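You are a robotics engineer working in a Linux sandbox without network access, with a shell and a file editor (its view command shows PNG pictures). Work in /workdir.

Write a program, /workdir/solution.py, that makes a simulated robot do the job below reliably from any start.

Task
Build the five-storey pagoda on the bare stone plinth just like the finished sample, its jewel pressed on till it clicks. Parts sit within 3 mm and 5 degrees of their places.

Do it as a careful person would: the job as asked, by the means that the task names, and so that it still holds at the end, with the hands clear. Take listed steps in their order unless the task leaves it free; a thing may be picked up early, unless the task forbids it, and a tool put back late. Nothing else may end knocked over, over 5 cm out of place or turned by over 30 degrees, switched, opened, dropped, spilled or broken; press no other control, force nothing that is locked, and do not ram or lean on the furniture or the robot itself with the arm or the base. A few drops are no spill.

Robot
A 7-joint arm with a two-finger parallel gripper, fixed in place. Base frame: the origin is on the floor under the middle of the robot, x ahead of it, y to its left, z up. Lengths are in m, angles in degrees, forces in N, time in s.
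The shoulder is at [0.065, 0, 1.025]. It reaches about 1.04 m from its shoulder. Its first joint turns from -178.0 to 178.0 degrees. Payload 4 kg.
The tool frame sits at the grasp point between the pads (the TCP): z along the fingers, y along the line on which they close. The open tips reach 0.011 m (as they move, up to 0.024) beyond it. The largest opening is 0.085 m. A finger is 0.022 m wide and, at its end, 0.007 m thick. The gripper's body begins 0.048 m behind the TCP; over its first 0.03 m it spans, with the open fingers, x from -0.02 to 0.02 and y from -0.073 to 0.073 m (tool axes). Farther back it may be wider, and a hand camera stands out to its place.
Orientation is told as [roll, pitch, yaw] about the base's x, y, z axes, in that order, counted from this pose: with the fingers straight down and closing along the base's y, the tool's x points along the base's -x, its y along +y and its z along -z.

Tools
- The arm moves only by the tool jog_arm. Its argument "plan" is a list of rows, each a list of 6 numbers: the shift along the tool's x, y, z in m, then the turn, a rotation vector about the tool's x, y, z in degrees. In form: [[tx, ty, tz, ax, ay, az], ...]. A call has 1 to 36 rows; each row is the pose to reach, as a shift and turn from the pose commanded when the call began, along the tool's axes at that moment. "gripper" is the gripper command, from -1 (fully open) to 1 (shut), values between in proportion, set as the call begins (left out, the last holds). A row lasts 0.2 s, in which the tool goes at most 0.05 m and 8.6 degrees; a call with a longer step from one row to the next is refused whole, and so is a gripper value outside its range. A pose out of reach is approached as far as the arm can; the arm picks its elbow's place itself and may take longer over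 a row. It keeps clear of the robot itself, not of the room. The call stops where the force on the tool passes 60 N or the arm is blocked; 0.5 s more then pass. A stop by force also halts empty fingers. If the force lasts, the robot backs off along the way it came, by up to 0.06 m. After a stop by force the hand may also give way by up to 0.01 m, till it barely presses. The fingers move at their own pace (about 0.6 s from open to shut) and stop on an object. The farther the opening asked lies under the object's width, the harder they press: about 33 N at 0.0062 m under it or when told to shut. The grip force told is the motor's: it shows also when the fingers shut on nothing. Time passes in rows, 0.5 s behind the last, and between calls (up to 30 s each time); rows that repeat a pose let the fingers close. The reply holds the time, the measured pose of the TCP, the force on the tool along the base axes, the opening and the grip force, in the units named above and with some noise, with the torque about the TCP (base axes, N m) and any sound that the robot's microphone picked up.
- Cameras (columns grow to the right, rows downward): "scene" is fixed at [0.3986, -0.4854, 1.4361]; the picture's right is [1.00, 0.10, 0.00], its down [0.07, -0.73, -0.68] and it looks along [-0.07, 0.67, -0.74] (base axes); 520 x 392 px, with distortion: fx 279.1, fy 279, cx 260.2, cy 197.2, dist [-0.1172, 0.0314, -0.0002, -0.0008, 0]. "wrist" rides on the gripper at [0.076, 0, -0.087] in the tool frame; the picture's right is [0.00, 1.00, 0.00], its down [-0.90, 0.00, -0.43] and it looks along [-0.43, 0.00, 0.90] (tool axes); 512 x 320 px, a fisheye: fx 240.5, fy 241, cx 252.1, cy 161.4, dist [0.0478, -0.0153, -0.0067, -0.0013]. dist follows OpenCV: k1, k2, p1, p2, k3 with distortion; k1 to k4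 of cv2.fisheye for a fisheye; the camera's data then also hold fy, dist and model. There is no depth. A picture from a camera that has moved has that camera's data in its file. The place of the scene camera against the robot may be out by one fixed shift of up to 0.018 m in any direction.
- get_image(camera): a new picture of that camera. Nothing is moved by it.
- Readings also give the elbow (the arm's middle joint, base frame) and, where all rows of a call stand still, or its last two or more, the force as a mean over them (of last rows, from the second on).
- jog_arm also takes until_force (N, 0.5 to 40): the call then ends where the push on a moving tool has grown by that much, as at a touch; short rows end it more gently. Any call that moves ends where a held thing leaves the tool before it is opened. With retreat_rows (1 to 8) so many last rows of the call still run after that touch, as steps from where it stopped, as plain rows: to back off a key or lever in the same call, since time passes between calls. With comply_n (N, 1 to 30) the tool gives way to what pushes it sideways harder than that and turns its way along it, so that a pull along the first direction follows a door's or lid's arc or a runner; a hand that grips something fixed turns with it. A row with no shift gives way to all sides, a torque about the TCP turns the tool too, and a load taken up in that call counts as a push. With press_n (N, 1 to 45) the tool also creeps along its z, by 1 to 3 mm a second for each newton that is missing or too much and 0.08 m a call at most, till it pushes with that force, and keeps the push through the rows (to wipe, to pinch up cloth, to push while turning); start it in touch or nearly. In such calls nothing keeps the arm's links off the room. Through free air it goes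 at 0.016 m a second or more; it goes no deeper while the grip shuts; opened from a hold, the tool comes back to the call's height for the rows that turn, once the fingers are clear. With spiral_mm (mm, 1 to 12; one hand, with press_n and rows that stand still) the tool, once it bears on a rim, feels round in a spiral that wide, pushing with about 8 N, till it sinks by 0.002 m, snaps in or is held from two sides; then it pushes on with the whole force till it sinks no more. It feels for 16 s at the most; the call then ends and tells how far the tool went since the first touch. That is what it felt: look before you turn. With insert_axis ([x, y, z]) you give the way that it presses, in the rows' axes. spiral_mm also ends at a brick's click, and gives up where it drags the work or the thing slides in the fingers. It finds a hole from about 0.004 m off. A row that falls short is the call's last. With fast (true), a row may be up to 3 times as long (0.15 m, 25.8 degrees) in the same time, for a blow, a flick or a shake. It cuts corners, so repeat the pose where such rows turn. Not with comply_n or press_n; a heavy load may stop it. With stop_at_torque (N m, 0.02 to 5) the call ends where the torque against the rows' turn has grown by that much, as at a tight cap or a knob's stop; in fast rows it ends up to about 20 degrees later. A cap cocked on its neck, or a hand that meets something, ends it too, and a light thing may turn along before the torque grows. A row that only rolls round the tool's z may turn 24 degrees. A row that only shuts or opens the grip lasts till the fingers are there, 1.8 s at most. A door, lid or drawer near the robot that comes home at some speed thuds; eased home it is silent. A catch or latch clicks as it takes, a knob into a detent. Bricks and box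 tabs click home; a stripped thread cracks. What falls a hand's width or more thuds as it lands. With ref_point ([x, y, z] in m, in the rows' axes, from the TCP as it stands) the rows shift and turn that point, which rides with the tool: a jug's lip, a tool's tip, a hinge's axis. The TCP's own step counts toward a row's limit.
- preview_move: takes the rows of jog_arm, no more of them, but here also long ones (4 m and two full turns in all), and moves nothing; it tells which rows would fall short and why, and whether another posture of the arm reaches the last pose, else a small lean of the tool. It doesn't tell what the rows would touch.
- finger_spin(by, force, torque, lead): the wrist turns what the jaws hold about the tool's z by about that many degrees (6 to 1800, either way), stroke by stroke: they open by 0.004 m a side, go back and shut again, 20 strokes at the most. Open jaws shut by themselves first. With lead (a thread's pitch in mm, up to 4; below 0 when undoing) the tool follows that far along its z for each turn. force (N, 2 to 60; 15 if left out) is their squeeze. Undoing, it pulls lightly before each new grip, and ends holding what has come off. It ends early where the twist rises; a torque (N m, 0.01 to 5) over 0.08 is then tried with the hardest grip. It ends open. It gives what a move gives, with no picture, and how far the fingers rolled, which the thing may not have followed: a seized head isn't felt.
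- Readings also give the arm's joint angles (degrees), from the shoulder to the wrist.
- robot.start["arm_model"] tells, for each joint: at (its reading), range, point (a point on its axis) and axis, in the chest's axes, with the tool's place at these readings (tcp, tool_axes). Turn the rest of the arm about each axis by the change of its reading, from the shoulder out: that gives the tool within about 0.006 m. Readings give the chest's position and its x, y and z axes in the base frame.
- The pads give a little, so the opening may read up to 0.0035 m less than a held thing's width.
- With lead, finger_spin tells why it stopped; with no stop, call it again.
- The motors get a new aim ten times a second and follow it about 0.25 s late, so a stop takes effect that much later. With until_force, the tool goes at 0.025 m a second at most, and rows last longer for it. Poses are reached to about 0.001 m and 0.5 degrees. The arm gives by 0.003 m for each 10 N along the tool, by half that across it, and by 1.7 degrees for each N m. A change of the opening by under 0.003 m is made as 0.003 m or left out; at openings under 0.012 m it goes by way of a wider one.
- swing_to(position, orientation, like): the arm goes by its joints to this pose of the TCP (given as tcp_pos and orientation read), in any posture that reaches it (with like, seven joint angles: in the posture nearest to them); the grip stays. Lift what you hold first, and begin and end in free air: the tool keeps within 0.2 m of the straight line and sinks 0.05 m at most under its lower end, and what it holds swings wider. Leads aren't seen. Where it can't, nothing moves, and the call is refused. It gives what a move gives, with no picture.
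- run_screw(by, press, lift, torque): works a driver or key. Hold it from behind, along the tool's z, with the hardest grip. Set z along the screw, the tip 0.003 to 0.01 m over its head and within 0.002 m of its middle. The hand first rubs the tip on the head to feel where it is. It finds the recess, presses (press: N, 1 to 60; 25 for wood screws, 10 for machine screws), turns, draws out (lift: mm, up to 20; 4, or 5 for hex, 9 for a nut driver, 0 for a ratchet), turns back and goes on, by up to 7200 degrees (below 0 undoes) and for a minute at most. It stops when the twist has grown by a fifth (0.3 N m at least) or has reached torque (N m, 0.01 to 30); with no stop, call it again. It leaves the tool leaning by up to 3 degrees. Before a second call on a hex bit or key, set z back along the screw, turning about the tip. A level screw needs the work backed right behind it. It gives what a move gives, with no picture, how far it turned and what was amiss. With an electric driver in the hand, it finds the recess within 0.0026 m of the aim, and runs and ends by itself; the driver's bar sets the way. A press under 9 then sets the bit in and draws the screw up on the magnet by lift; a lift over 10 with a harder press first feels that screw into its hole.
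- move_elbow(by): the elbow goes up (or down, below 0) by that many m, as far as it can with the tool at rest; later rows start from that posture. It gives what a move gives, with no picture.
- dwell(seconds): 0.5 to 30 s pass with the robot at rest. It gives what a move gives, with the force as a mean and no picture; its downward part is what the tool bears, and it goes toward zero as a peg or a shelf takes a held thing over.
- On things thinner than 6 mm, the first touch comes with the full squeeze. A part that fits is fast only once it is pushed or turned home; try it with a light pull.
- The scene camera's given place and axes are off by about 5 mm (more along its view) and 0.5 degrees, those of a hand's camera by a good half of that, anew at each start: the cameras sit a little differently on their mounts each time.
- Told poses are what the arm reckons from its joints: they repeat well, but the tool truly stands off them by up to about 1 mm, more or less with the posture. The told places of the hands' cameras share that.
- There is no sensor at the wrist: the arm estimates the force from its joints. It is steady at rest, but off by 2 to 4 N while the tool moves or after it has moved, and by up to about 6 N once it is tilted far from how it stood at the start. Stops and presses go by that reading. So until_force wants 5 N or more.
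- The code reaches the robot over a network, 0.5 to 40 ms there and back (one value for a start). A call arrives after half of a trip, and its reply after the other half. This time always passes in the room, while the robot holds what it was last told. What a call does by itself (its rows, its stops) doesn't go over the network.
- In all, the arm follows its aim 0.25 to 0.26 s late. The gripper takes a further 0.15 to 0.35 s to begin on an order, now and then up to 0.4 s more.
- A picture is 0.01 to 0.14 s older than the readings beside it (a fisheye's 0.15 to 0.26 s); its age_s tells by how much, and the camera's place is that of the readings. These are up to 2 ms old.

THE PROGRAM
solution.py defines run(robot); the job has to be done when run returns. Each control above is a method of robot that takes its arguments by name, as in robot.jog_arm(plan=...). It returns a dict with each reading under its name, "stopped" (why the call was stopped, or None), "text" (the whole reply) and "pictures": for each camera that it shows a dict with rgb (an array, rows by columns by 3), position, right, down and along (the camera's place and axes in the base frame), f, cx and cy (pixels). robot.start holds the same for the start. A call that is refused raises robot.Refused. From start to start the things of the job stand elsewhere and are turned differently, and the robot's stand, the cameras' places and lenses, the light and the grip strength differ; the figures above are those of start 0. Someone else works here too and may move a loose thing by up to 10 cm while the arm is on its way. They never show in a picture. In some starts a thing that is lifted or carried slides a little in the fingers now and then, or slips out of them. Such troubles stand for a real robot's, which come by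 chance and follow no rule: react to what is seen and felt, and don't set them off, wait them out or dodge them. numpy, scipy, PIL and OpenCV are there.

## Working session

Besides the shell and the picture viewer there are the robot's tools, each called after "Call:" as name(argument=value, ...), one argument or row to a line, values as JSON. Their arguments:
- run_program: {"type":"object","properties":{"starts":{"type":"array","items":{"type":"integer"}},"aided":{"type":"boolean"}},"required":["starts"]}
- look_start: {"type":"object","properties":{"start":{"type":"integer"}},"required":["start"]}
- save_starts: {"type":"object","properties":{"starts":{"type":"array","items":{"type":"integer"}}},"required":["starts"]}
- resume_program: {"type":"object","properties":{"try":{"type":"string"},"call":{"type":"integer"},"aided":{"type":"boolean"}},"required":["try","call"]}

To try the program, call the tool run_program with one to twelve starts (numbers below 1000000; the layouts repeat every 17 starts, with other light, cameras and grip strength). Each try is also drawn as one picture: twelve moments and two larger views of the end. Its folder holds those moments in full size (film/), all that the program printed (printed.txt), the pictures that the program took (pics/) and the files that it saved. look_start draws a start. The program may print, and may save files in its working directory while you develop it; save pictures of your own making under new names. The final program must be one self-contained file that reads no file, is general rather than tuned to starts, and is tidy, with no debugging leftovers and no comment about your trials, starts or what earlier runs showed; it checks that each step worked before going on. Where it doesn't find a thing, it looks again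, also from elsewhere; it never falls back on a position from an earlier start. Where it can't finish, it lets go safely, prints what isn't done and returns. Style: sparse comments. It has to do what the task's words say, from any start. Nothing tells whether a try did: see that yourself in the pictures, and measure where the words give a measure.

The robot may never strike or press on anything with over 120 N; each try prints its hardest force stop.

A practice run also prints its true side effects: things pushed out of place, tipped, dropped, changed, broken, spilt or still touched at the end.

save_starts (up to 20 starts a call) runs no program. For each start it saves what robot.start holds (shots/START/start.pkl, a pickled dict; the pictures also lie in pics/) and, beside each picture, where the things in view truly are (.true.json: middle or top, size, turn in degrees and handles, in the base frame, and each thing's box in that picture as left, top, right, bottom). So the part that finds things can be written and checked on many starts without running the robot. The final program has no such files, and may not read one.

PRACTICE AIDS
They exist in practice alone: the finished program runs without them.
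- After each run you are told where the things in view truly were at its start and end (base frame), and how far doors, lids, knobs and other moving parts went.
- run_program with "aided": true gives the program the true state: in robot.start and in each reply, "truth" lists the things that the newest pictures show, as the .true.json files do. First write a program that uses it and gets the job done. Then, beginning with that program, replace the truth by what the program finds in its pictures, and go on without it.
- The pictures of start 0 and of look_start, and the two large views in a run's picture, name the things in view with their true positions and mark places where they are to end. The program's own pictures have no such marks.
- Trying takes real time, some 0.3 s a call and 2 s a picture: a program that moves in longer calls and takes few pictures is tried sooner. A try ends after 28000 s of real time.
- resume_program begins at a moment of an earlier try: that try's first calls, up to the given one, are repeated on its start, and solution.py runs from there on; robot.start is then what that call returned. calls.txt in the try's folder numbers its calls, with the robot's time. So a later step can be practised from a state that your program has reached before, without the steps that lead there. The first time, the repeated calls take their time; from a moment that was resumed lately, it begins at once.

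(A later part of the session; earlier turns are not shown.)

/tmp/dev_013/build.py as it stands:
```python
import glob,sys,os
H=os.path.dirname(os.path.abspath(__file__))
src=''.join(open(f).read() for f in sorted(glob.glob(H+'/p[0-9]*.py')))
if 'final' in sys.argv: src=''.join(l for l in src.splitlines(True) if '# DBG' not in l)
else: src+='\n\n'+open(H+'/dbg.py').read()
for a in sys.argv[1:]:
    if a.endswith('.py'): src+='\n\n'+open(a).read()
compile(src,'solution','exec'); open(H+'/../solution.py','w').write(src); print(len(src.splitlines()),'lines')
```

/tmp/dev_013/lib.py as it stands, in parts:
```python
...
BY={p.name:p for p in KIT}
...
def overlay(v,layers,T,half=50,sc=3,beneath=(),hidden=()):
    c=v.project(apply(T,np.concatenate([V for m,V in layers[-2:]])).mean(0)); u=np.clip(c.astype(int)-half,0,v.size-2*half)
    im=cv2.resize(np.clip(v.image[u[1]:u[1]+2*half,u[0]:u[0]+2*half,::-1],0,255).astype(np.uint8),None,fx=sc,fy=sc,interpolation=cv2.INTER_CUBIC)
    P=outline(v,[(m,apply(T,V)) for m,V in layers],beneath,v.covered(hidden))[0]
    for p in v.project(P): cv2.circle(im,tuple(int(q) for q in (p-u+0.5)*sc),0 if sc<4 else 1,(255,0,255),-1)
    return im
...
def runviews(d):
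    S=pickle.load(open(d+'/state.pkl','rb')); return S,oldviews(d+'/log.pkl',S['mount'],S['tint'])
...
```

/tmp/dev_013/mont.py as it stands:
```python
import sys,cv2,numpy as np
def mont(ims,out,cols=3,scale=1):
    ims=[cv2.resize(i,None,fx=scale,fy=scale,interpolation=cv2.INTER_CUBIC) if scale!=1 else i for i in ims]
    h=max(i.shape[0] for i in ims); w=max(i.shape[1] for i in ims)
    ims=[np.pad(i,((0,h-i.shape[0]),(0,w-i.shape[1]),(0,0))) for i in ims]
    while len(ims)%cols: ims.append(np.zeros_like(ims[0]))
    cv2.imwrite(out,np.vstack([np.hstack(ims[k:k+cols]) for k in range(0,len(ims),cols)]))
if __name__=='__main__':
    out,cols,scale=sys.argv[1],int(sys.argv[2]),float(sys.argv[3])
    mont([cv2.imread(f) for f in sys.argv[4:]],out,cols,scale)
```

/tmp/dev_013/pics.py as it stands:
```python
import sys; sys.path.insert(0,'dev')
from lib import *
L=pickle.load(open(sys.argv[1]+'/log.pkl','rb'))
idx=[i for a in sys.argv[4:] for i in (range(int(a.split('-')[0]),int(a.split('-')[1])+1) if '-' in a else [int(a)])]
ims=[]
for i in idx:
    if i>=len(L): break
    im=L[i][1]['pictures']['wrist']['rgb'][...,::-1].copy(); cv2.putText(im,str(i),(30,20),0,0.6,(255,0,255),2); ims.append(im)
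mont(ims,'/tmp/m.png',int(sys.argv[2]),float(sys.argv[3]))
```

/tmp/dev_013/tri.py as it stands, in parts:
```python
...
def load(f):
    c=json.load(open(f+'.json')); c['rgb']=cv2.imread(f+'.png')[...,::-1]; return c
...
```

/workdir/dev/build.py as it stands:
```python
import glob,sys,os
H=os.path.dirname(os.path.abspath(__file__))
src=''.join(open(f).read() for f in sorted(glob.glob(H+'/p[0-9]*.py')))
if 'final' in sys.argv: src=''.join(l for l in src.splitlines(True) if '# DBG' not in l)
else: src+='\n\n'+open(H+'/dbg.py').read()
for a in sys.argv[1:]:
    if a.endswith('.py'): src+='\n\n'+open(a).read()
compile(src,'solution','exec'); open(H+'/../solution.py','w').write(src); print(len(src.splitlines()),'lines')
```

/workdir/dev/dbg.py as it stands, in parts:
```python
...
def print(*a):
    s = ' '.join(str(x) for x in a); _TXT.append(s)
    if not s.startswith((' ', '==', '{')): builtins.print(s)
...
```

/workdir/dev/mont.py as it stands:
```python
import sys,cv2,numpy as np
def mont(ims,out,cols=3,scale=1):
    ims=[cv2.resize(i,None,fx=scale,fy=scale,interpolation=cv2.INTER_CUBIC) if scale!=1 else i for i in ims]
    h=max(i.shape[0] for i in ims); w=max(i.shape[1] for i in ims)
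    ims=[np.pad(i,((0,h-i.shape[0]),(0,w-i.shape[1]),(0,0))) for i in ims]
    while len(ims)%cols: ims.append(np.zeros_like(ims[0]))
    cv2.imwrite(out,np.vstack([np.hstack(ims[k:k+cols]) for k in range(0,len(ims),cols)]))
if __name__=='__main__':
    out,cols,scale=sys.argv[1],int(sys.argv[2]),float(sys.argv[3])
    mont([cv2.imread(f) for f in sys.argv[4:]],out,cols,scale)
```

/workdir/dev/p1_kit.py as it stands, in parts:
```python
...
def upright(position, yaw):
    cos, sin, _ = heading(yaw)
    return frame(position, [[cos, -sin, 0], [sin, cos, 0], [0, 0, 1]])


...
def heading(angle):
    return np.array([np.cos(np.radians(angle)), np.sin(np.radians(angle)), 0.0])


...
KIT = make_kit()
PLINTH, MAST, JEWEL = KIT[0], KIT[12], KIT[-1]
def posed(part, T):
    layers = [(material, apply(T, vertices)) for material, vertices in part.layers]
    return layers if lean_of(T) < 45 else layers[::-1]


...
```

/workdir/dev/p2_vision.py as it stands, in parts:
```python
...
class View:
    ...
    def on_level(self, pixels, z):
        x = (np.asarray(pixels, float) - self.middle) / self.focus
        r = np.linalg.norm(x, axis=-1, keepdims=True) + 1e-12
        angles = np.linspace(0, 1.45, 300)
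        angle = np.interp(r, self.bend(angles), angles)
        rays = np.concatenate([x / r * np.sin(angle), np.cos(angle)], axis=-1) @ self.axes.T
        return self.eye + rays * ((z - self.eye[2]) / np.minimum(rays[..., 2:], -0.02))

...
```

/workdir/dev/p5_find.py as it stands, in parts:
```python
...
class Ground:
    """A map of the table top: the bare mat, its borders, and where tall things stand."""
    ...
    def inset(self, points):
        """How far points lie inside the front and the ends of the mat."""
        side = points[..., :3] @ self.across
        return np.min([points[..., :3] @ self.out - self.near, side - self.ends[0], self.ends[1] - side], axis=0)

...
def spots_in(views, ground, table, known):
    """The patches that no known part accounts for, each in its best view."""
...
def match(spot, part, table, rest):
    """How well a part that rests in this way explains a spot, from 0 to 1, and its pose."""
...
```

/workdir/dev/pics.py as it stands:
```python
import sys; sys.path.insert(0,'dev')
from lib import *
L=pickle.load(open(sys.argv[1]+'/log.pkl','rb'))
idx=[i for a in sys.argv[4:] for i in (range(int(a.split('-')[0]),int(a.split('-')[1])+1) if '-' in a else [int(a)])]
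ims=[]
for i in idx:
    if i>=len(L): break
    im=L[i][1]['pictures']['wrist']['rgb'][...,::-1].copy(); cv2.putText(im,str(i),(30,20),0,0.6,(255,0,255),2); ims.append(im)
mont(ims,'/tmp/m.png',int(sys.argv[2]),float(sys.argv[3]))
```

```bash
cd /workdir && python dev/build.py && mkdir -p /tmp/simlog && cat > dev/simbatch.sh <<'EOF'
#!/bin/bash
# usage: simbatch.sh seed slip moves starts...
seed=$1; slip=$2; moves=$3; shift 3
for s in "$@"; do echo $s; done | xargs -P ${P:-1} -I{} sh -c "OMP_NUM_THREADS=1 python dev/sim.py {} $seed $slip $moves > /tmp/simlog/{}_$seed.txt 2>&1"
EOF
chmod +x dev/simbatch.sh; nohup dev/simbatch.sh 1 0.3 0.03 0 1 2 3 4 5 6 7 8 9 10 11 12 13 14 15 16 >/dev/null 2>&1 &
```

```text
1569 lines
```

Call:
run_program(
  starts=[1,2,3],
)

```text
start 1: the program ran to its end; ended at 672 s after 391 calls; force stops 0; side effects: none; picture: runs/022_start1/film.png
truly, at the start (base frame, m): pagoda plinth middle [0.507, 0.462, 0.746], turned -46.0 degrees; largest storey middle [0.371, 0.433, 0.749], turned -26.0 degrees; largest roof middle [0.411, 0.559, 0.744], turned -43.0 degrees; large storey middle [0.701, 0.306, 0.745], turned 158.0 degrees; large roof middle [0.794, 0.233, 0.744], turned -38.0 degrees; medium storey middle [0.594, 0.249, 0.745], turned -95.0 degrees; medium roof middle [0.198, 0.716, 0.744], turned -123.0 degrees; small storey middle [0.214, 0.563, 0.745], turned 99.0 degrees; small roof middle [0.28, 0.629, 0.744], turned -56.0 degrees; smallest storey middle [0.141, 0.642, 0.745], turned -17.0 degrees; smallest roof middle [0.887, 0.16, 0.744], turned -141.0 degrees; square spire foot middle [0.727, 0.159, 0.741], turned 123.0 degrees; spire mast middle [0.633, 0.332, 0.766], turned 100.0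 degrees; lotus collar middle [0.457, 0.372, 0.735], turned 135.0 degrees; nine-ring sleeve middle [0.51, 0.29, 0.742], turned -102.0 degrees; flame ornament middle [0.27, 0.53, 0.738], turned 173.0 degrees
truly, at the end (base frame, m): pagoda plinth middle [0.507, 0.462, 0.746], turned -46.0 degrees; largest roof middle [0.508, 0.462, 0.796], turned -46.0 degrees; large roof middle [0.508, 0.462, 0.837], turned -46.0 degrees; medium roof middle [0.507, 0.462, 0.878], turned -136.0 degrees; small roof middle [0.508, 0.462, 0.919], turned -46.0 degrees; smallest roof middle [0.508, 0.462, 0.96], turned -136.0 degrees; square spire foot middle [0.508, 0.462, 0.974], turned 134.0 degrees; spire mast middle [0.508, 0.462, 1.014], turned 114.0 degrees; lotus collar middle [0.508, 0.462, 0.996], turned 164.0 degrees; nine-ring sleeve middle [0.508, 0.462, 1.014], turned -87.0 degrees; flame ornament middle [0.508, 0.461, 1.034], turned -137.0 degrees; spire jewel middle [0.508, 0.462, 1.053], turned -111.0 degrees
calib [ 3.3   1.38 -0.61 -3.98  4.62  0.89 -0.9 ] rms 0.20154307291442894 56 sway 0.05827506275590666
Trying again: the arm did not arrive.
The pagoda is built and its jewel has clicked home.

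start 2: the program ran to its end; ended at 133 s after 69 calls; force stops 0; side effects: none; picture: runs/022_start2/film.png
truly, at the start (base frame, m): pagoda plinth middle [0.465, 0.318, 0.746], turned -47.0 degrees; largest storey middle [0.243, 0.365, 0.749], turned -41.0 degrees; largest roof middle [0.382, 0.443, 0.744], turned -33.0 degrees; large storey middle [0.747, -0.071, 0.745], turned -38.0 degrees; large roof middle [0.566, 0.166, 0.744], turned -71.0 degrees; medium storey middle [0.674, -0.108, 0.745], turned -11.0 degrees; medium roof middle [0.145, 0.622, 0.744], turned 118.0 degrees; small storey middle [0.071, 0.508, 0.745], turned 130.0 degrees; small roof middle [0.264, 0.54, 0.744], turned -30.0 degrees; smallest storey middle [0.189, 0.473, 0.745], turned -12.0 degrees; smallest roof middle [0.753, 0.054, 0.744], turned 55.0 degrees; square spire foot middle [0.462, 0.113, 0.741], turned 156.0 degrees; spire mast middle [0.592, -0.036, 0.766], turned -90.0 degrees; lotus collar middle [0.393, 0.231, 0.735], turned -48.0 degrees; nine-ring sleeve middle [0.537, 0.031, 0.742], turned -159.0 degrees; flame ornament middle [0.305, 0.284, 0.738], turned -133.0 degrees
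truly, at the end (base frame, m): pagoda plinth middle [0.465, 0.318, 0.746], turned -47.0 degrees; largest storey middle [0.243, 0.365, 0.749], turned -41.0 degrees; largest roof middle [0.382, 0.443, 0.744], turned -33.0 degrees; large storey middle [0.747, -0.071, 0.745], turned -38.0 degrees; large roof middle [0.566, 0.166, 0.744], turned -71.0 degrees; medium storey middle [0.674, -0.108, 0.745], turned -11.0 degrees; medium roof middle [0.145, 0.622, 0.744], turned 118.0 degrees; small storey middle [0.071, 0.508, 0.745], turned 130.0 degrees; small roof middle [0.264, 0.54, 0.744], turned -30.0 degrees; smallest storey middle [0.189, 0.473, 0.745], turned -12.0 degrees; smallest roof middle [0.753, 0.054, 0.744], turned 55.0 degrees; square spire foot middle [0.462, 0.113, 0.741], turned 156.0 degrees; spire mast middle [0.592, -0.036, 0.766], turned -90.0 degrees; lotus collar middle [0.393, 0.231, 0.735], turned -48.0 degrees; nine-ring sleeve middle [0.537, 0.031, 0.742], turned -159.0 degrees; flame ornament middle [0.305, 0.284, 0.738], turned -133.0 degrees
calib [ 3.41 -1.79  3.9  -3.72  5.03 -3.53 -0.24] rms 0.2352932457928307 59 sway 0.07531942572456596
Stopped: row 1 steps farther than a row can; nothing moved.
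Not done: put on the largest storey, put on the largest roof, put on the large storey, put on the large roof, put on the medium storey, put on the medium roof, put on the small storey, put on the small roof, put on the smallest storey, put on the smallest roof, put on the spire foot, put on the mast, put on the lotus collar, put on the nine-ring sleeve, put on the flame ornament, put on the jewel, press the jewel home.

start 3: the program ran to its end; ended at 679 s after 404 calls; force stops 0; side effects: none; picture: runs/022_start3/film.png
truly, at the start (base frame, m): pagoda plinth middle [0.556, -0.044, 0.746], turned -93.0 degrees; largest storey middle [0.481, 0.109, 0.749], turned -106.0 degrees; largest roof middle [0.633, 0.102, 0.744], turned 5.0 degrees; large storey middle [0.446, -0.267, 0.745], turned 175.0 degrees; large roof middle [0.559, -0.186, 0.744], turned -175.0 degrees; medium storey middle [0.496, -0.501, 0.745], turned -96.0 degrees; medium roof middle [0.488, 0.465, 0.744], turned 26.0 degrees; small storey middle [0.41, -0.079, 0.745], turned -19.0 degrees; small roof middle [0.52, 0.253, 0.744], turned -57.0 degrees; smallest storey middle [0.396, 0.439, 0.745], turned 180.0 degrees; smallest roof middle [0.543, -0.326, 0.744], turned -47.0 degrees; square spire foot middle [0.419, -0.327, 0.741], turned 151.0 degrees; spire mast middle [0.436, -0.205, 0.766], turned -29.0 degrees; lotus collar middle [0.412, -0.147, 0.735], turned 149.0 degrees; nine-ring sleeve middle [0.384, -0.01, 0.742], turned -34.0 degrees; flame ornament middle [0.511, 0.338, 0.738], turned -49.0 degrees
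truly, at the end (base frame, m): pagoda plinth middle [0.556, -0.044, 0.746], turned -93.0 degrees; largest storey middle [0.556, -0.044, 0.769], turned -93.0 degrees; largest roof middle [0.556, -0.044, 0.796], turned -3.0 degrees; large roof middle [0.556, -0.044, 0.837], turned 177.0 degrees; medium storey middle [0.556, -0.045, 0.855], turned -92.0 degrees; medium roof middle [0.557, -0.045, 0.878], turned -3.0 degrees; small storey middle [0.557, -0.045, 0.895], turned -3.0 degrees; small roof middle [0.556, -0.045, 0.919], turned -93.0 degrees; smallest storey middle [0.556, -0.045, 0.936], turned 87.0 degrees; smallest roof middle [0.556, -0.045, 0.96], turned -2.0 degrees; square spire foot middle [0.556, -0.045, 0.974], turned 178.0 degrees; spire mast middle [0.557, -0.045, 1.014], turned 0.0 degrees; lotus collar middle [0.556, -0.045, 0.996], turned 178.0 degrees; nine-ring sleeve middle [0.557, -0.045, 1.014], turned -35.0 degrees; flame ornament middle [0.557, -0.046, 1.034], turned -91.0 degrees; spire jewel middle [0.557, -0.045, 1.053], turned 9.0 degrees
calib [-2.63  0.24  4.   -3.83  3.09  1.35 -0.53] rms 0.18768100817814728 71 sway 0.06024879184710894
Trying again: the spire foot is not where it was.
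The pagoda is built and its jewel has clicked home.
```

```bash
cd /tmp/simlog; grep -h "RESULT\|Stopped\|Error\|BAD" *_1.txt
```

```text
RESULT 0 1 tower 17 clicked True off 0.6 t 840 real 31
KeyError: 'jewel'
Stopped: the lotus collar was not found on the table.
RESULT 11 1 tower 1 clicked False off 0.0 t 113 real 19
RESULT 12 1 tower 17 clicked True off 1.0 t 790 real 34
RESULT 13 1 tower 17 clicked True off 1.4 t 960 real 51
RESULT 14 1 tower 17 clicked True off 1.2 t 738 real 33
Stopped: the mast had fallen over.
   BAD hit t 425
   BAD hit t 459
   BAD hit t 492
   BAD hit t 525
   BAD hit t 558
   BAD hit t 591
   BAD hit t 624
   BAD hit t 657
RESULT 15 1 tower 12 clicked False off 0.8 t 677 real 27
Stopped: no clear way for the arm.
RESULT 16 1 tower 15 clicked False off 1.3 t 1085 real 34
RESULT 1 1 tower 17 clicked True off 0.9 t 623 real 36
Stopped: the hand cannot get at the fallen flame ornament.
RESULT 2 1 tower 15 clicked False off 0.9 t 650 real 41
RESULT 3 1 tower 17 clicked True off 1.0 t 565 real 36
   BAD hit t 567
RESULT 4 1 tower 17 clicked True off 0.7 t 851 real 36
Stopped: the flame ornament is not where it was.
RESULT 5 1 tower 15 clicked False off 1.0 t 952 real 51
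RESULT 6 1 tower 17 clicked True off 1.1 t 661 real 32
Stopped: the spire foot was not found on the table.
RESULT 7 1 tower 1 clicked False off 0.0 t 123 real 28
Stopped: the flame ornament is not where it was.
RESULT 8 1 tower 15 clicked False off 0.9 t 903 real 39
RESULT 9 1 tower 17 clicked True off 1.2 t 724 real 46
```

```bash
cd /workdir && tail -12 runs/022_start2/trace.txt | cut -c1-200; echo; grep -n -B8 -A8 "did not arrive" runs/022_start1/trace.txt | cut -c1-200; echo; grep -n -B6 -A32 "not where it was" runs/022_start3/trace.txt | cut -c1-170
```

```text
   pic 26 call 57
  sorted 4 2 2 ['lotus collar']
   go [  0.07   0.62   0.88   0.    10.   132.22] 1 [59.4, 83.0, -108.7, 69.8, -89.5, -100.0, 175.2] 
   go [  0.26   0.41   0.88   0.    10.   107.85] 1 [19.8, 83.9, -112.8, 104.8, -99.1, -100.7, 161.0] 
   pic 27 call 60
   go [ 0.44  0.2   0.88  0.   10.   72.06] 1 [-18.2, 81.8, -111.7, 109.1, -101.6, -98.4, 158.0] 
   pic 28 call 62
   go [ 0.63  0.01  0.88  0.   10.   43.88] 1 [-33.7, 85.2, -111.4, 81.3, -90.7, -101.8, 175.4] 
   pic 29 call 64
Stopped: row 1 steps farther than a row can; nothing moved.
   go [ 0.46  0.01  1.15  0.   25.    0.77] 1 [-57.1, 47.7, -127.5, 98.4, -118.1, -98.2, 121.2] 
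Not done: put on the largest storey, put on the largest roof, put on the large storey, put on the large roof, put on the medium storey, put on the medium roof, put on the small storey, put on the smal

479-  hold slide 0.2 lean 0.1 0.67/0.79 5 0.0209
480-  top [507.3 461.9 975.9] [ 0.1 -0.1 14.3] 0.76 31 was [507.8 461.8 975.9] [ 0.2 -0.1 14.3]
481-  top [507.6 461.7 975.7] [ 0.1  0.  14.3] 0.78 94 was [507.3 461.9 975.9] [ 0.1 -0.1 14.3]
482-   go [ 0.51  0.46  1.09  0.   14.   89.28] 1 [28.9, 45.4, -39.0, 37.8, 19.1, 91.1, 36.3] 
483-   go [ 0.51  0.46  1.08  0.   14.   89.28] 1 [28.2, 45.1, -39.0, 40.6, 18.9, 88.7, 35.6] 
484-   entry [-0.08  0.15  0.45] [ 0.2   0.   -0.28] F [-0.3, -0.7, -0.2] open 0.0209 34.6  
485-   in [-0.08  0.05  0.26] [ 0.4   0.2  -0.18] F [0.7, -2.7, 6.1] open 0.0209 35.1  
486-   go [ 0.59  0.45  1.09  0.2  14.   89.  ] 3 [34.8, 59.7, -33.9, 2.0, 21.5, 109.5, 48.2] 
487:Trying again: the arm did not arrive.
488-   go [ 0.48  0.46  1.09  0.   10.    6.08] 1 [45.2, 41.7, -16.2, 39.9, 18.6, 92.6, -48.7] 
489-   pic 101 call 361
490-   go [ 0.51  0.44  1.09  0.   10.   86.08] 1 [29.5, 44.9, -36.9, 38.6, 19.9, 93.4, 33.3] 
491-   pic 102 call 363
492-  top [507.4 461.3 975.9] [ 0.2 -0.1 14.3] 0.74 76 was [507.6 461.7 975.7] [ 0.1  0.  14.3]
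493-  own [ 507.4  461.1 1025.2] [ -0.2  -0.  133.5] 0.85 34
494-  snap 363
495-== jewel 623.6

344-   pic 74 call 254
345-  fit [ 418.7 -327.2  729.5] [ 0.  0. 61.] 0.87 0.93 85
346-   go [  0.42  -0.33   0.82  -0.    -0.   -28.98] 1 [-17.2, 43.6, 40.8, 97.2, -34.3, 52.4, 42.6] 
347-   down [0.12 0.61 0.27] [-0.2   0.   -0.12] F [-0.3, 0.7, 1.6] open 0.046 0.0  
348-   pic 75 call 259
349-  fit [ 418.7 -327.2  729.5] [ 0.  0. 61.] 0.00 0.00 134
350:Trying again: the spire foot is not where it was.
351-   go [  0.39  -0.3    0.89   0.    10.   -42.61] 1 [-7.6, 27.4, 48.5, 112.5, -32.9, 42.8, 31.9] 
352-   pic 76 call 263
353-   go [  0.48  -0.32   0.85   0.     0.   -99.3 ] 1 [-6.9, 51.7, 58.0, 87.0, -45.9, 67.4, -26.4] 
354-   pic 77 call 265
355-   go [ 0.46 -0.34  0.85  0.    0.    0.7 ] 1 [-20.6, 43.4, 33.8, 87.3, -26.8, 57.4, 62.1] 
356-   pic 78 call 267
357-   match spire foot 0.76 q 0.59 lean 0 [ 477.1 -338.1  729.5] [ 0.   0.  61.7]
358-   match spire foot 0.61 q 0.40 lean 90 [ 476.2 -337.1  729.5] [  0.    0.  150.1]
359-  sorted 1 1 1 ['spire foot']
360-  snap 267
361-== spire foot 448.0
362-  plan [  0.59   0.   331.72  -2.65   0.05]
363-   go [  0.48  -0.34   0.83   0.     0.   -28.28] 1 [-16.4, 47.7, 40.7, 85.3, -33.9, 59.8, 37.1] 
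364-   pic 79 call 269
365-  fit [ 476.8 -338.   729.5] [ 0.   0.  60.4] 0.88 0.93 85
366-   go [  0.48  -0.34   0.82   0.    -0.   -29.59] 1 [-16.6, 48.7, 40.3, 85.9, -34.7, 58.4, 36.5] 
367-   down [0.26 0.44 0.17] [-0.   -0.1  -0.21] F [-0.7, -0.2, 0.0] open 0.046 0.1  
368-   pic 80 call 274
369-  fit [ 476.5 -338.1  729.5] [ 0.   0.  60.3] 0.68 0.95 133
370-   shut  F [-0.6, 1.2, -0.1] open 0.026 25.8  
371-   pic 81 call 276
372-  sight [-0.5  0.5 -1.1] [-0.3 -0.  -0. ] 0.93 63
373-   go [  0.48  -0.34   0.79  -0.4    0.   -29.8 ] 1 [-17.9, 51.6, 38.1, 87.1, -37.0, 54.5, 37.9] 
374-  station (250, np.float64(0.11), 0) 2.8
375-   carry 2 z 0.291 clutter 0.0/15
376-   go [ 0.51 -0.16  1.02  0.    0.   -2.65] 1 [7.5, 26.6, 42.0, 82.7, -17.6, 77.0, 32.7] 
377-   pic 82 call 279
378-  hold slide 0.3 lean 0.0 0.99/0.93 1 0.026
379-  top [555.4 -44.3 945. ] [ 0.  -0.  87.3] 0.93 47 was [554.7 -44.4 944.9] [-0.   0.  87.5]
380-  top [555.3 -44.5 945.5] [ 0.  -0.  86.9] 0.87 72 was [555.4 -44.3 945. ] [ 0.  -0.  87.3]
381-   go [ 0.56 -0.04  1.02  0.    0.   -2.65] 1 [18.2, 30.3, 40.3, 76.7, -19.8, 80.2, 19.3] 
382-   go [ 0.56 -0.04  1.01  0.    0.   -2.65] 1 [18.8, 30.6, 40.4, 78.3, -19.5, 78.2, 18.7] 
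```

```bash
cd /workdir && for s in 1 3; do echo; grep "  in \|press\|own\|SOUND\|hold\|sight" runs/022_start$s/trace.txt | cut -c1-120 | awk '/sight/{a=$0} /hold/{b=$0} /  in /{print $0; print "          " a b} /own|press|SOUND/{print}' | sed 's/open.*//; s/  */ /g' | paste -sd' ' | sed 's/ in \[/\nin [/g'; done
```

```text
 down [-0.07 0.08 0.05] [ 0. 0.3 -0.28] F [1.6, 1.1, 2.8]  
in [-0.55 -0.43 9.03] [-0. -0.2 0.22] F [-1.7, -0.6, 0.1]   sight [ 0.1 -0.5 0.1] [ 0.3 -0.2 0.1] 0.85 367 hold slide 0.1 lean 0.0 0.86/0.85 1 0.0553 
in [-0.65 -0.33 -0.27] [-0. -0.1 0.12] F [-4.4, -5.1, 6.7]   sight [ 0.1 -0.5 0.1] [ 0.3 -0.2 0.1] 0.85 367 hold slide 0.1 lean 0.0 0.86/0.85 1 0.0553  down [ 0.48 0.02 -1.11] [-0.1 -0.3 0.07] F [-0.4, -1.3, 0.3]  
in [0.25 0.24 0.25] [0. 0.1 0.22] F [0.0, 1.1, 6.0]   sight [-0.4 -0.3 0.3] [-0. -0.1 -0.1] 0.99 96 hold slide 0.1 lean 0.0 0.99/0.99 1 0.0353  down [0.22 0.72 0.21] [ 0.4 0.2 -0.23] F [-0.6, -0.2, -0.9]  
in [0.56 0.01 0.17] [-0. -0.2 0.02] F [-0.6, -1.0, 2.5]   sight [-0.3 -0.3 0.4] [-0.3 -0.6 0.1] 0.89 318 hold slide 0.1 lean 0.0 0.80/0.89 1 0.05  down [ 0.3 0.36 -0.26] [-0.1 -0.4 0.05] F [-0.5, 1.1, 0.1]  
in [ 0.11 0.33 -0.38] [-0. 0.2 0.12] F [-0.9, -2.8, 3.9]   sight [-0.1 0. 0.4] [ 0. -0.1 -0. ] 0.94 70 hold slide 0.5 lean 0.0 0.97/0.94 1 0.0301  down [ 0.78 0.71 -0.23] [ 0.1 -0. 0.01] F [0.3, 0.2, 2.2]  
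in [ 0.95 0.42 -0.49] [-0. 0.1 0.02] F [-2.0, -1.4, 4.8]   sight [-0.7 -0.7 -0.2] [ 0.3 -0. -0. ] 0.86 262 hold slide 0.3 lean 0.5 0.81/0.86 1 0.0448  down [0.78 0.32 0.19] [-0.1 0. 0.21] F [-1.2, -0.3, 0.7]  
in [-0.17 0.38 0.31] [-0. -0. -0.38] F [-3.0, -1.6, 5.7]   sight [0. 0. 0.9] [-0. 0. -0.] 0.96 60 hold slide 0.2 lean 0.1 0.92/0.96 1 0.0259  down [0.43 0.23 0.37] [-0. -0. -0.07] F [-0.4, -0.3, 0.3]  
in [0.12 0.37 0.32] [0.1 0. 0.02] F [-1.4, -1.5, 3.6]   sight [-0.1 0.1 0.1] [ 0.2 -0.4 -0. ] 0.81 225 hold slide 0.3 lean 0.3 0.81/0.81 1 0.04  down [ 1.22 0.23 -0.77] [-0.1 -0.3 -0.09] F [-0.6, 0.9, 1.0]  
in [-0.03 0.65 0.06] [-0.2 0.3 0.42] F [-0.7, 0.9, 4.7]   sight [-0.1 -0. 0.5] [0.2 0.1 0.1] 0.97 50 hold slide -0.7 lean 0.1 0.97/0.97 1 0.022  down [0.22 0.29 0.29] [-0.4 -0.2 -0.16] F [0.6, -1.0, 1.3]  
in [ 0.06 -0.13 -0.14] [-0.1 0. -0.28] F [-0.9, -0.4, 4.2]   sight [ 0.1 -0.3 -0.1] [-0.1 -0.3 0. ] 0.91 181 hold slide -0.3 lean 0.1 0.81/0.91 1 0.0347  down [-0.52 0.59 0.9 ] [-0.1 -0.1 -0. ] F [-1.2, -1.7, 1.3]  
in [ 0.24 0.08 -0.17] [ 0. 0.3 -0.08] F [-3.3, -2.9, 6.9]   sight [0.1 0. 0.4] [0. 0. 0.] 0.93 37 hold slide -0.6 lean 0.2 0.91/0.93 1 0.018  down [ 0.48 -0.04 0.28] [-0.1 -0.2 0.05] F [-0.4, 0.9, 1.7]  
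in [ 0.14 -0.16 -0.64] [ 0.2 0.1 -0.08] F [-1.6, -2.1, 3.8]   sight [-0.5 0. -1.1] [0. 0.1 0. ] 0.93 58 hold slide 0.4 lean 0.2 0.88/0.93 1 0.0259  down [ 0.18 -0.39 -0.39] [-0.3 -0.3 0.4] F [0.2, -1.2, 0.5]  
in [0.52 0.12 0.61] [-0.1 -0.1 0.02] F [-1.0, -1.1, 7.2]   sight [-0.3 -0.2 0.1] [-0. 0. 0.] 0.92 30 hold slide -0.3 lean 0.2 0.91/0.92 1 0.0059  down [-0.49 0.46 0.25] [ 0.2 -0.4 0.2] F [-1.7, -1.7, 1.1]  
in [0.6 0.48 1.63] [-0.1 -0.2 -0.18] F [-2.0, -0.5, 1.5]   sight [-0.1 -0.2 -0.1] [-0. 0.1 0. ] 0.93 56 hold slide -1.7 lean 0.3 0.74/0.93 3 0.0216  own [508.2 462.1 990.3] [ 0. -0.1 29.1] 0.67 22  down [-0.03 -0.41 -0.23] [-0.1 -0.2 -0.1] F [-0.6, -1.1, -1.1]  
in [-0.01 0.13 0.12] [-0.2 0.2 0.02] F [0.0, -2.1, 4.3]   sight [-0.5 -0.8 -0.6] [-0.5 0.8 -0. ] 0.75 49 hold slide -0.2 lean 0.6 0.79/0.75 1 0.0187  own [507.6 461.6 999.9] [-0. 0. 14.3] 0.85 36  down [-0.17 0.32 0.04] [-0. 0.1 -0.08] F [-1.9, -1.0, 1.5]  
in [-0.08 0.05 0.26] [ 0.4 0.2 -0.18] F [0.7, -2.7, 6.1]   sight [-0.6 -0.1 0.2] [ 0. -0.1 -0.1] 0.79 61 hold slide 0.2 lean 0.1 0.67/0.79 5 0.0209  own [ 507.4 461.1 1025.2] [ -0.2 -0. 133.5] 0.85 34  down [0.59 0.49 0.49] [ 0.1 0.1 -0. ] F [-1.2, -1.5, 2.1]  
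in [0.17 0.19 1.77] [ 0.2 -0. 0.02] F [-1.8, -1.6, 1.1]   sight [-0.1 -0.2 -0.1] [-0. 0.1 0. ] 0.94 39 hold slide 0.1 lean 0.2 0.79/0.94 6 0.0157  press 9 [ 0.1 0.1 -0.3] [-0.1 0. -0.1] F [-1.4, -0.9, 8.9]   SOUND heard: snap  press 12 [-0.6 -0.1 -1.4] [-0.1 0.5 -0.1] F [0.6, -0.4, 14.5]   own [ 507.7 461.4 1042.5] [-0. -0. -0.8] 0.93 61

 down [ 0.17 -0.03 0.08] [ 0.2 -0. -0.1] F [-0.7, -1.1, 0.7]  
in [-0.35 0.31 0.21] [ 0.1 0.3 -0.05] F [1.1, -0.2, 1.0]   sight [-0.3 -0.4 0.1] [-1. -0.2 0. ] 0.80 385 hold slide 0.5 lean 0.0 0.81/0.80 1 0.0548  down [-0.58 -0.14 0.83] [-0.2 0.2 -0.19] F [0.0, 0.2, 0.4]  
in [0.72 0.17 0.21] [ 0.2 -0.2 -0.05] F [0.1, -0.9, 1.1]   sight [ 0.6 -0.3 1. ] [ 0.1 0.4 -0. ] 0.94 97 hold slide -0.8 lean 0.0 0.92/0.94 1 0.0348  down [1.13 0.22 0.13] [ 0.2 -0.1 0.08] F [0.2, -0.2, 1.8]  
in [ 0.36 0.06 -0.38] [-0. -0. 0.05] F [0.9, -0.3, 0.1]   sight [-0.9 0. 0.3] [-0.3 0.3 -0.2] 0.90 333 hold slide -1.0 lean 0.9 0.68/0.90 9 0.05  down [-0.36 -0.26 -0.31] [ 0.3 -0.2 -0.08] F [0.6, -0.1, 1.4]  
in [ 0.42 -0.25 -0.51] [-0. 0. 0.05] F [-0.8, -0.7, 5.4]   sight [ 0.2 -0.3 0.6] [ 0.2 0.4 -0. ] 0.94 78 hold slide 0.4 lean 0.0 0.96/0.94 1 0.03  down [-0.06 -0.15 -0.41] [-0.1 -0.5 -0.04] F [0.9, 0.4, 1.1]  
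in [-0.29 0.76 -0.87] [0.1 0. 0.15] F [0.0, -0.3, 2.3]   sight [-0.4 0.8 0.2] [-0.7 -0. -0. ] 0.86 280 hold slide -0.4 lean 0.6 0.79/0.86 1 0.0448  down [ 0.16 -0.51 0.77] [ 0.1 0. -0.21] F [0.2, -0.3, 0.9]  
in [ 0.38 -0.36 -0.04] [-0.3 0. 0.05] F [0.2, 0.5, 3.1]   sight [ 0.3 -0.1 0.3] [-0.1 0.3 -0.1] 0.96 64 hold slide -0.5 lean 0.3 0.93/0.96 1 0.026  down [-0.16 0.26 -0.48] [0. 0.1 0.29] F [-0.2, -1.0, 1.3]  
in [ 0.19 -0.38 0.18] [-0.2 0.1 -0.15] F [0.6, 0.9, 2.9]   sight [-0.5 -0.3 -0.5] [-0.4 -0.4 0. ] 0.77 234 hold slide -0.2 lean 0.1 0.71/0.77 1 0.04  down [0.35 0.35 0.45] [ 0.1 0.1 -0.19] F [-1.2, -0.8, 1.3]  
in [ 0.55 -0.25 -0.03] [ 0.1 -0. -0.05] F [0.9, -1.4, 2.6]   sight [0.2 0. 0.7] [-0. 0.4 -0. ] 0.94 50 hold slide 0.1 lean 0.2 0.96/0.94 1 0.022  down [-0.23 0.21 -0.08] [ 0. -0. 0.02] F [0.9, 0.0, 1.0]  
in [ 0.37 -0.34 -0.89] [ 0. -0.2 -0.05] F [0.3, 0.2, 6.0]   sight [-0.2 -0.2 -0.3] [0.4 0.4 0. ] 0.80 185 hold slide -0.1 lean 0.4 0.76/0.80 1 0.0348  down [-0.14 0.41 0.11] [-0.2 -0.1 0.04] F [0.7, -1.4, -0.5]  
in [-0.38 0.47 0.42] [0.2 0.4 0.05] F [-0.3, 1.5, 1.2]   sight [0. 0.2 0.6] [ 0. 0.1 -0. ] 0.95 40 hold slide -0.2 lean 0.0 0.96/0.95 1 0.018  down [0.12 0.61 0.27] [-0.2 0. -0.12] F [-0.3, 0.7, 1.6]   down [0.26 0.44 0.17] [-0. -0.1 -0.21] F [-0.7, -0.2, 0.0]  
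in [-0.01 0.12 -0.88] [-0.1 0.3 0.35] F [-1.1, 0.0, 5.3]   sight [-0.5 0.5 -1.1] [-0.3 -0. -0. ] 0.93 63 hold slide 0.3 lean 0.0 0.99/0.93 1 0.026  down [-0.1 0.86 0.5 ] [-0. -0.1 0.1] F [-0.9, 0.2, 0.6]  
in [0.33 0.39 0.24] [ 0.1 0.1 -0.15] F [-1.7, 0.2, 0.9]   sight [-0.4 -0.3 0. ] [ 0.1 0. -0. ] 0.93 37 hold slide -0.2 lean 0.1 0.83/0.93 1 0.006  down [0.13 0.06 0.25] [-0. 0.1 -0. ] F [-0.2, 0.3, 0.6]  
in [0.06 0.31 0.04] [ 0.1 -0.1 0.05] F [0.8, 1.2, 0.9]   sight [ 0.1 -0.4 0.7] [0.2 0.3 0. ] 0.84 55 hold slide -0.1 lean 0.2 0.89/0.84 1 0.022  own [555.4 -44. 991.1] [ 0.2 0.1 27.4] 0.64 53  down [ 0.35 -0.3 0.64] [0.5 0. 0. ] F [0.6, -0.2, 0.0]  
in [ 0.4 -0.13 -0.19] [0.1 0.3 0.05] F [-0.4, -0.4, 7.1]   sight [ 0.1 -0.2 -0.3] [ 0.1 0.2 -0. ] 0.77 50 hold slide 0.6 lean 0.1 0.90/0.77 1 0.0188  own [ 556.8 -44.8 1000.8] [-0.1 0. -2.6] 0.72 59  down [0.01 0.35 0.51] [-0.1 -0.4 0.01] F [1.2, -0.6, 0.9]  
in [-0.43 0.06 -0.05] [-0.3 0.2 -0.05] F [0.7, 1.3, 2.0]   sight [-0.5 -0.4 0. ] [-0. -0. 0.] 0.68 59 hold slide 0.1 lean 0.0 0.53/0.68 5 0.0208  own [ 556.2 -45.2 1025.8] [ 0.1 -0. -2. ] 0.83 46  down [-0.18 -0.29 -0.24] [0.2 0.1 0.1] F [0.7, -0.6, 0.8]   SOUND heard: snap 
in [-0.13 0.21 0.68] [ 0.1 0.2 -0.05] F [0.0, 0.6, -0.9]   sight [0.2 0. 0.2] [ 0. -0.1 0. ] 0.87 41 hold slide 0.3 lean 0.0 0.75/0.87 1 0.0156  own [ 556.3 -45.3 1042.8] [ -0.1 -0. -47.7] 0.91 51
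```

```bash
cd /workdir && cat runs/022_start2/trace.txt | grep -v "^   pic" | cut -c1-230; python dev/pics.py runs/022_start2 4 0.7 0-19
```

```text
   go [ 0.23  0.35  0.85  0.    0.   64.48] 1 [59.0, 27.3, -6.5, 113.3, 4.3, 39.7, -3.3] 
   go [ 0.37  0.43  0.85  0.    0.   54.59] 1 [52.3, 41.6, -3.3, 84.0, 2.8, 54.8, -1.7] 
   go [ 0.37  0.24  0.85  0.    0.   38.17] 1 [39.1, 26.6, 1.6, 114.2, -0.8, 39.1, 0.9] 
   go [ 0.55  0.17  0.85  0.    0.   18.71] 1 [22.0, 40.1, 6.2, 87.3, -5.2, 53.2, 4.8] 
   go [0.52 0.04 0.85 0.   0.   4.54] 1 [11.5, 33.7, 10.8, 100.3, -8.5, 46.5, 7.8] 
   go [0.56 0.   0.85 0.   0.   0.1 ] 1 [7.4, 38.2, 11.8, 91.5, -9.4, 51.2, 8.1] 
   go [ 0.66 -0.1   0.85  0.    0.   -9.35] 1 [-3.0, 50.4, 13.9, 66.0, -11.7, 65.0, 7.6] 
   go [ 0.72 -0.06  0.84  0.   10.   -5.44] 1 [0.4, 50.9, 12.4, 66.6, -12.3, 53.5, 7.5] 
   go [ 0.4   0.21  0.85  0.    0.   32.58] 1 [34.8, 27.9, 3.6, 111.7, -2.6, 40.7, 2.7] 
   go [ 0.18  0.34  0.85  0.    0.   71.31] 1 [64.3, 25.0, -8.7, 118.2, 6.4, 37.5, -5.9] 
   go [ 0.07  0.5   0.85  0.    0.   89.75] 1 [81.8, 37.9, -11.9, 92.8, 9.5, 50.0, -7.8] 
   go [ 0.14  0.61  0.85  0.    0.   83.12] 1 [78.3, 52.5, -10.0, 61.6, 8.5, 66.7, -4.2] 
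  sorted 16 21 18 ['large storey', 'mast', 'medium storey', 'nine-ring sleeve', 'lotus collar', 'largest storey', 'largest roof', 'large roof', 'small storey', 'medium roof', 'smallest storey', 'flame ornament', 'spire foot', 'sma
   go [  0.47   0.3    0.84   0.     0.   118.54] 1 [23.9, 41.4, -20.7, 89.8, 17.0, 52.0, 68.0] 
   go [ 0.45  0.25  0.85  0.   30.   78.54] 1 [-13.2, 37.3, -39.8, 119.2, -11.0, 15.2, 71.6] 
   go [ 0.39  0.32  0.85  0.   30.   -1.46] 1 [61.5, 30.3, 0.1, 120.3, -117.1, -29.8, 60.9] 
   go [  0.45   0.33   0.84   0.     0.   -41.46] 1 [24.5, 42.7, -26.1, 89.2, -158.0, -53.4, 81.0] 
calib [ 3.41 -1.79  3.9  -3.72  5.03 -3.53 -0.24] rms 0.2352932457928307 59 sway 0.07531942572456596
   go [ 0.21  0.38  0.85  0.    0.   68.73] 1 [32.5, 41.9, -55.1, 108.2, -136.9, -53.1, 140.0] 
   go [ 0.22  0.44  0.85  0.    0.   69.91] 1 [37.5, 47.5, -54.3, 96.8, -136.2, -59.4, 143.0] 
   go [ 0.45  0.51  0.84  0.   40.   29.83] 3 [52.4, 44.2, -14.8, 102.1, -84.1, -29.2, 63.6] 
  sorted 23 25 18 ['plinth', 'large storey', 'mast', 'medium storey', 'smallest storey', 'nine-ring sleeve', 'lotus collar', 'largest storey', 'largest roof', 'large roof', 'small storey', 'medium roof', 'flame ornament', 'spire f
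   go [ 0.61  0.04  0.92  0.   10.    3.88] 3 [-21.6, 39.6, -43.9, 85.5, -146.6, -57.3, 154.5] 
   go [ 0.41  0.22  0.92 -0.   10.   32.06] 1 [-9.6, 26.5, -56.4, 112.0, -147.0, -46.8, 148.5] 
   go [ 0.23  0.4   0.92  0.   10.   67.85] 1 [25.5, 32.6, -61.6, 107.6, -140.2, -52.3, 143.2] 
  moved lotus collar
   go [ 0.04  0.6   0.92 -0.   10.   92.22] 1 [64.6, 50.4, -57.5, 74.4, -132.6, -67.8, 149.3] 
  sorted 4 2 2 ['lotus collar']
   go [  0.07   0.62   0.88   0.    10.   132.22] 1 [59.4, 83.0, -108.7, 69.8, -89.5, -100.0, 175.2] 
   go [  0.26   0.41   0.88   0.    10.   107.85] 1 [19.8, 83.9, -112.8, 104.8, -99.1, -100.7, 161.0] 
   go [ 0.44  0.2   0.88  0.   10.   72.06] 1 [-18.2, 81.8, -111.7, 109.1, -101.6, -98.4, 158.0] 
   go [ 0.63  0.01  0.88  0.   10.   43.88] 1 [-33.7, 85.2, -111.4, 81.3, -90.7, -101.8, 175.4] 
Stopped: row 1 steps farther than a row can; nothing moved.
   go [ 0.46  0.01  1.15  0.   25.    0.77] 1 [-57.1, 47.7, -127.5, 98.4, -118.1, -98.2, 121.2] 
Not done: put on the largest storey, put on the largest roof, put on the large storey, put on the large roof, put on the medium storey, put on the medium roof, put on the small storey, put on the small roof, put on the smallest st
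```

View /tmp/m.png

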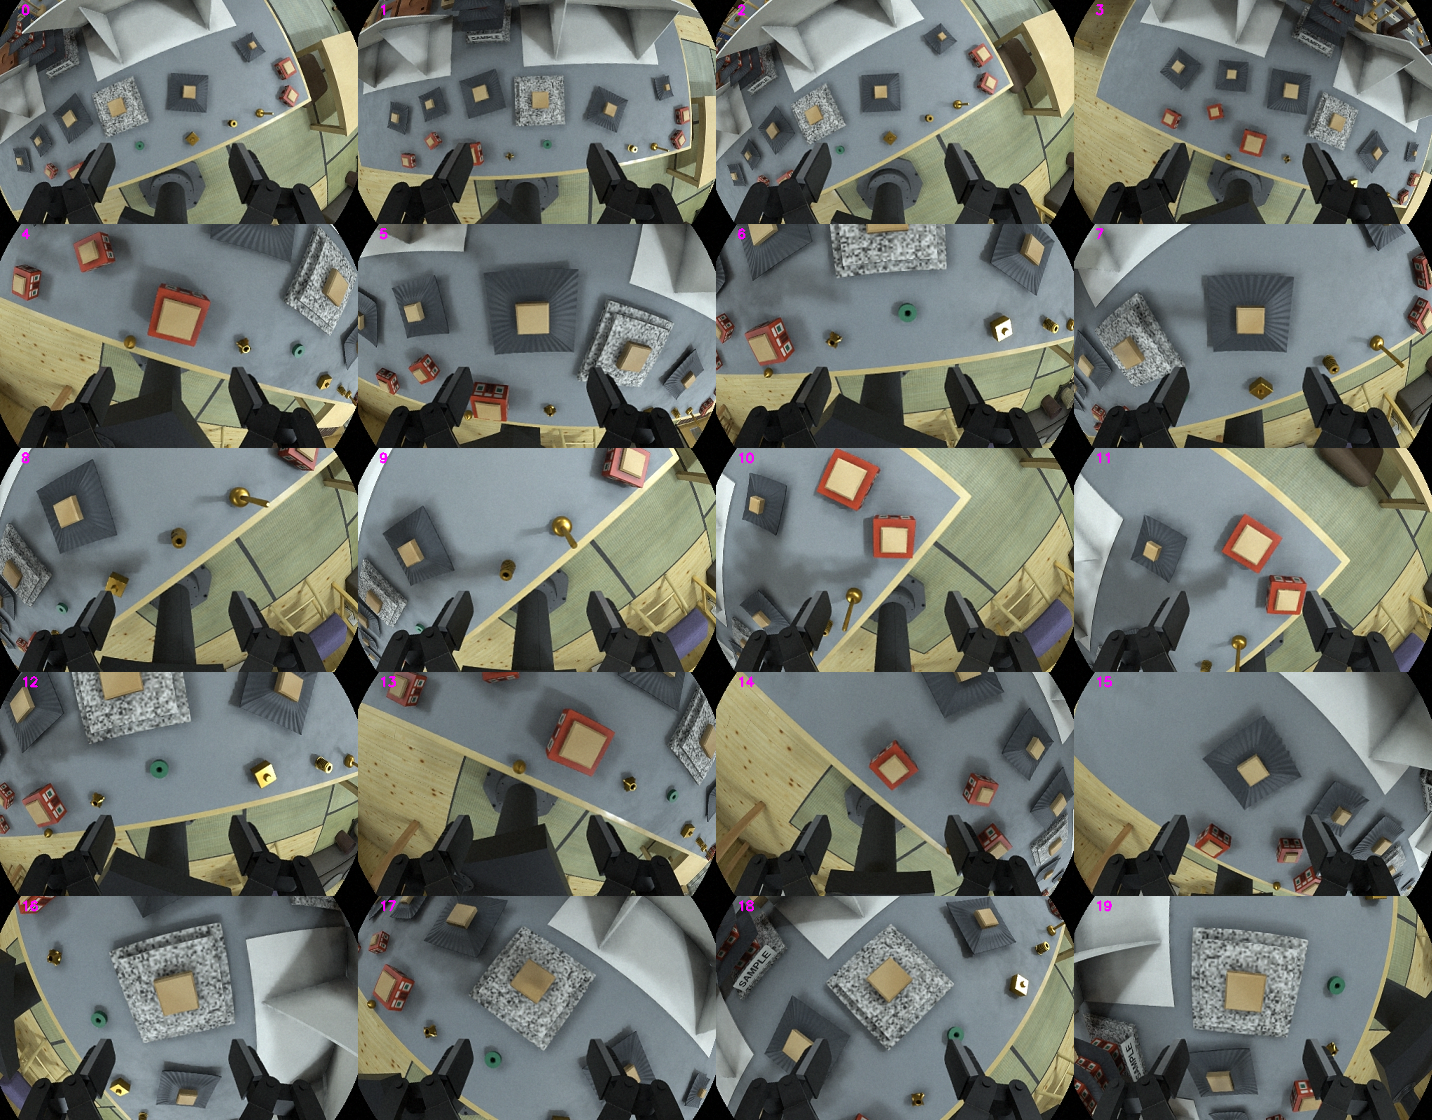

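```bash
cd /workdir && cat > /tmp/t.py <<'EOF'
import sys; sys.path.insert(0,'dev')
from lib import *
S,V=runviews('runs/022_start2'); V=[v for t,v in V]
G=Ground(V[1:23],S['table']); print(G.facing,G.near,G.ends)
print([p.name for p in KIT if p.name not in S['poses']])
known=[s for n,T in S['poses'].items() for _,s in posed(BY[n],T)]
sp=spots_in(V[1:23],G,S['table'],known)
ims=[]
for s in sp:
    print(s.place,s.doubt,s.mask.sum(),V.index(s.view),G.inset(s.place),match(s,JEWEL,S['table'],np.eye(4))[0])
p=V[13].on_level([(519-358)/0.7,(767-672)/0.7],S['table']+0.009); print(p,G.inset(p))
T=upright([*p[:2],S['table']],0)
for i in (4,13,20,21,25,27):
    v=V[i]; ims.append(overlay(v,JEWEL.layers,T,40,4))
mont(ims,'/tmp/m.png',6,0.8)
# nearest parts to the mat edge in all layouts
for s in range(17):
    f=f'/tmp/simg{s}.pkl'
    if os.path.exists(f):
        fa,near,ends,P=pickle.load(open(f,'rb'))
        d={n:min(T[:3,3]@heading(fa)-near,T[:3,3]@heading(fa+90)-ends[0],ends[1]-T[:3,3]@heading(fa+90)) for n,T in P.items()}
        n=min(d,key=d.get); print(s,len(P),n,'%.0f'%(d[n]*1000),'jewel %.0f'%(d.get('jewel',-1)*1000),end=' | ')
EOF
python /tmp/t.py; cat runs/022_start[13]/trace.txt | grep "^   go" | sed 's/.*\] [0-9]* \[//; s/\].*//' | python -c "
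import sys,numpy as np
A=np.array([[float(x) for x in l.split(',')] for l in sys.stdin]); print(); print(A.min(0),A.max(0))"
```

```text
45.47798638376641 0.3626516589605015 [-0.64  0.63]
['jewel']
[0.17 0.36 0.75] 0.5113774559624757 149 13 0.015929497119909375 0
[0.53 0.56 0.75] 1.4259095466377707 426 18 0.408020151783374 0
[0.19 0.35 0.75] 1.4693318950245677 51 17 0.020930089513641725 0
[0.17 0.35 0.74] 0.008635266464405655
0 15 nine-ring sleeve 34 jewel 89 | 1 17 jewel 25 jewel 25 | 2 16 flame ornament 32 jewel 54 | 3 16 jewel 18 jewel 18 | 4 15 jewel 27 jewel 27 | 5 17 spire foot 41 jewel 51 | 6 17 small storey 41 jewel 166 | 7 14 jewel 23 jewel 23 | 8 17 jewel 25 jewel 25 | 9 15 smallest storey 22 jewel 91 | 10 16 nine-ring sleeve 34 jewel -1000 | 11 15 jewel 29 jewel 29 | 12 16 mast 19 jewel 19 | 13 17 lotus collar 28 jewel 256 | 14 16 spire foot 33 jewel 126 | 15 16 nine-ring sleeve 26 jewel 86 | 16 17 lotus collar 34 jewel 46 | 
[-54.8  -7.5 -44.    2.  -54.2   5.4 -64.4] [ 90.1  69.2  66.6 130.4  31.4 109.5  74.6]
```

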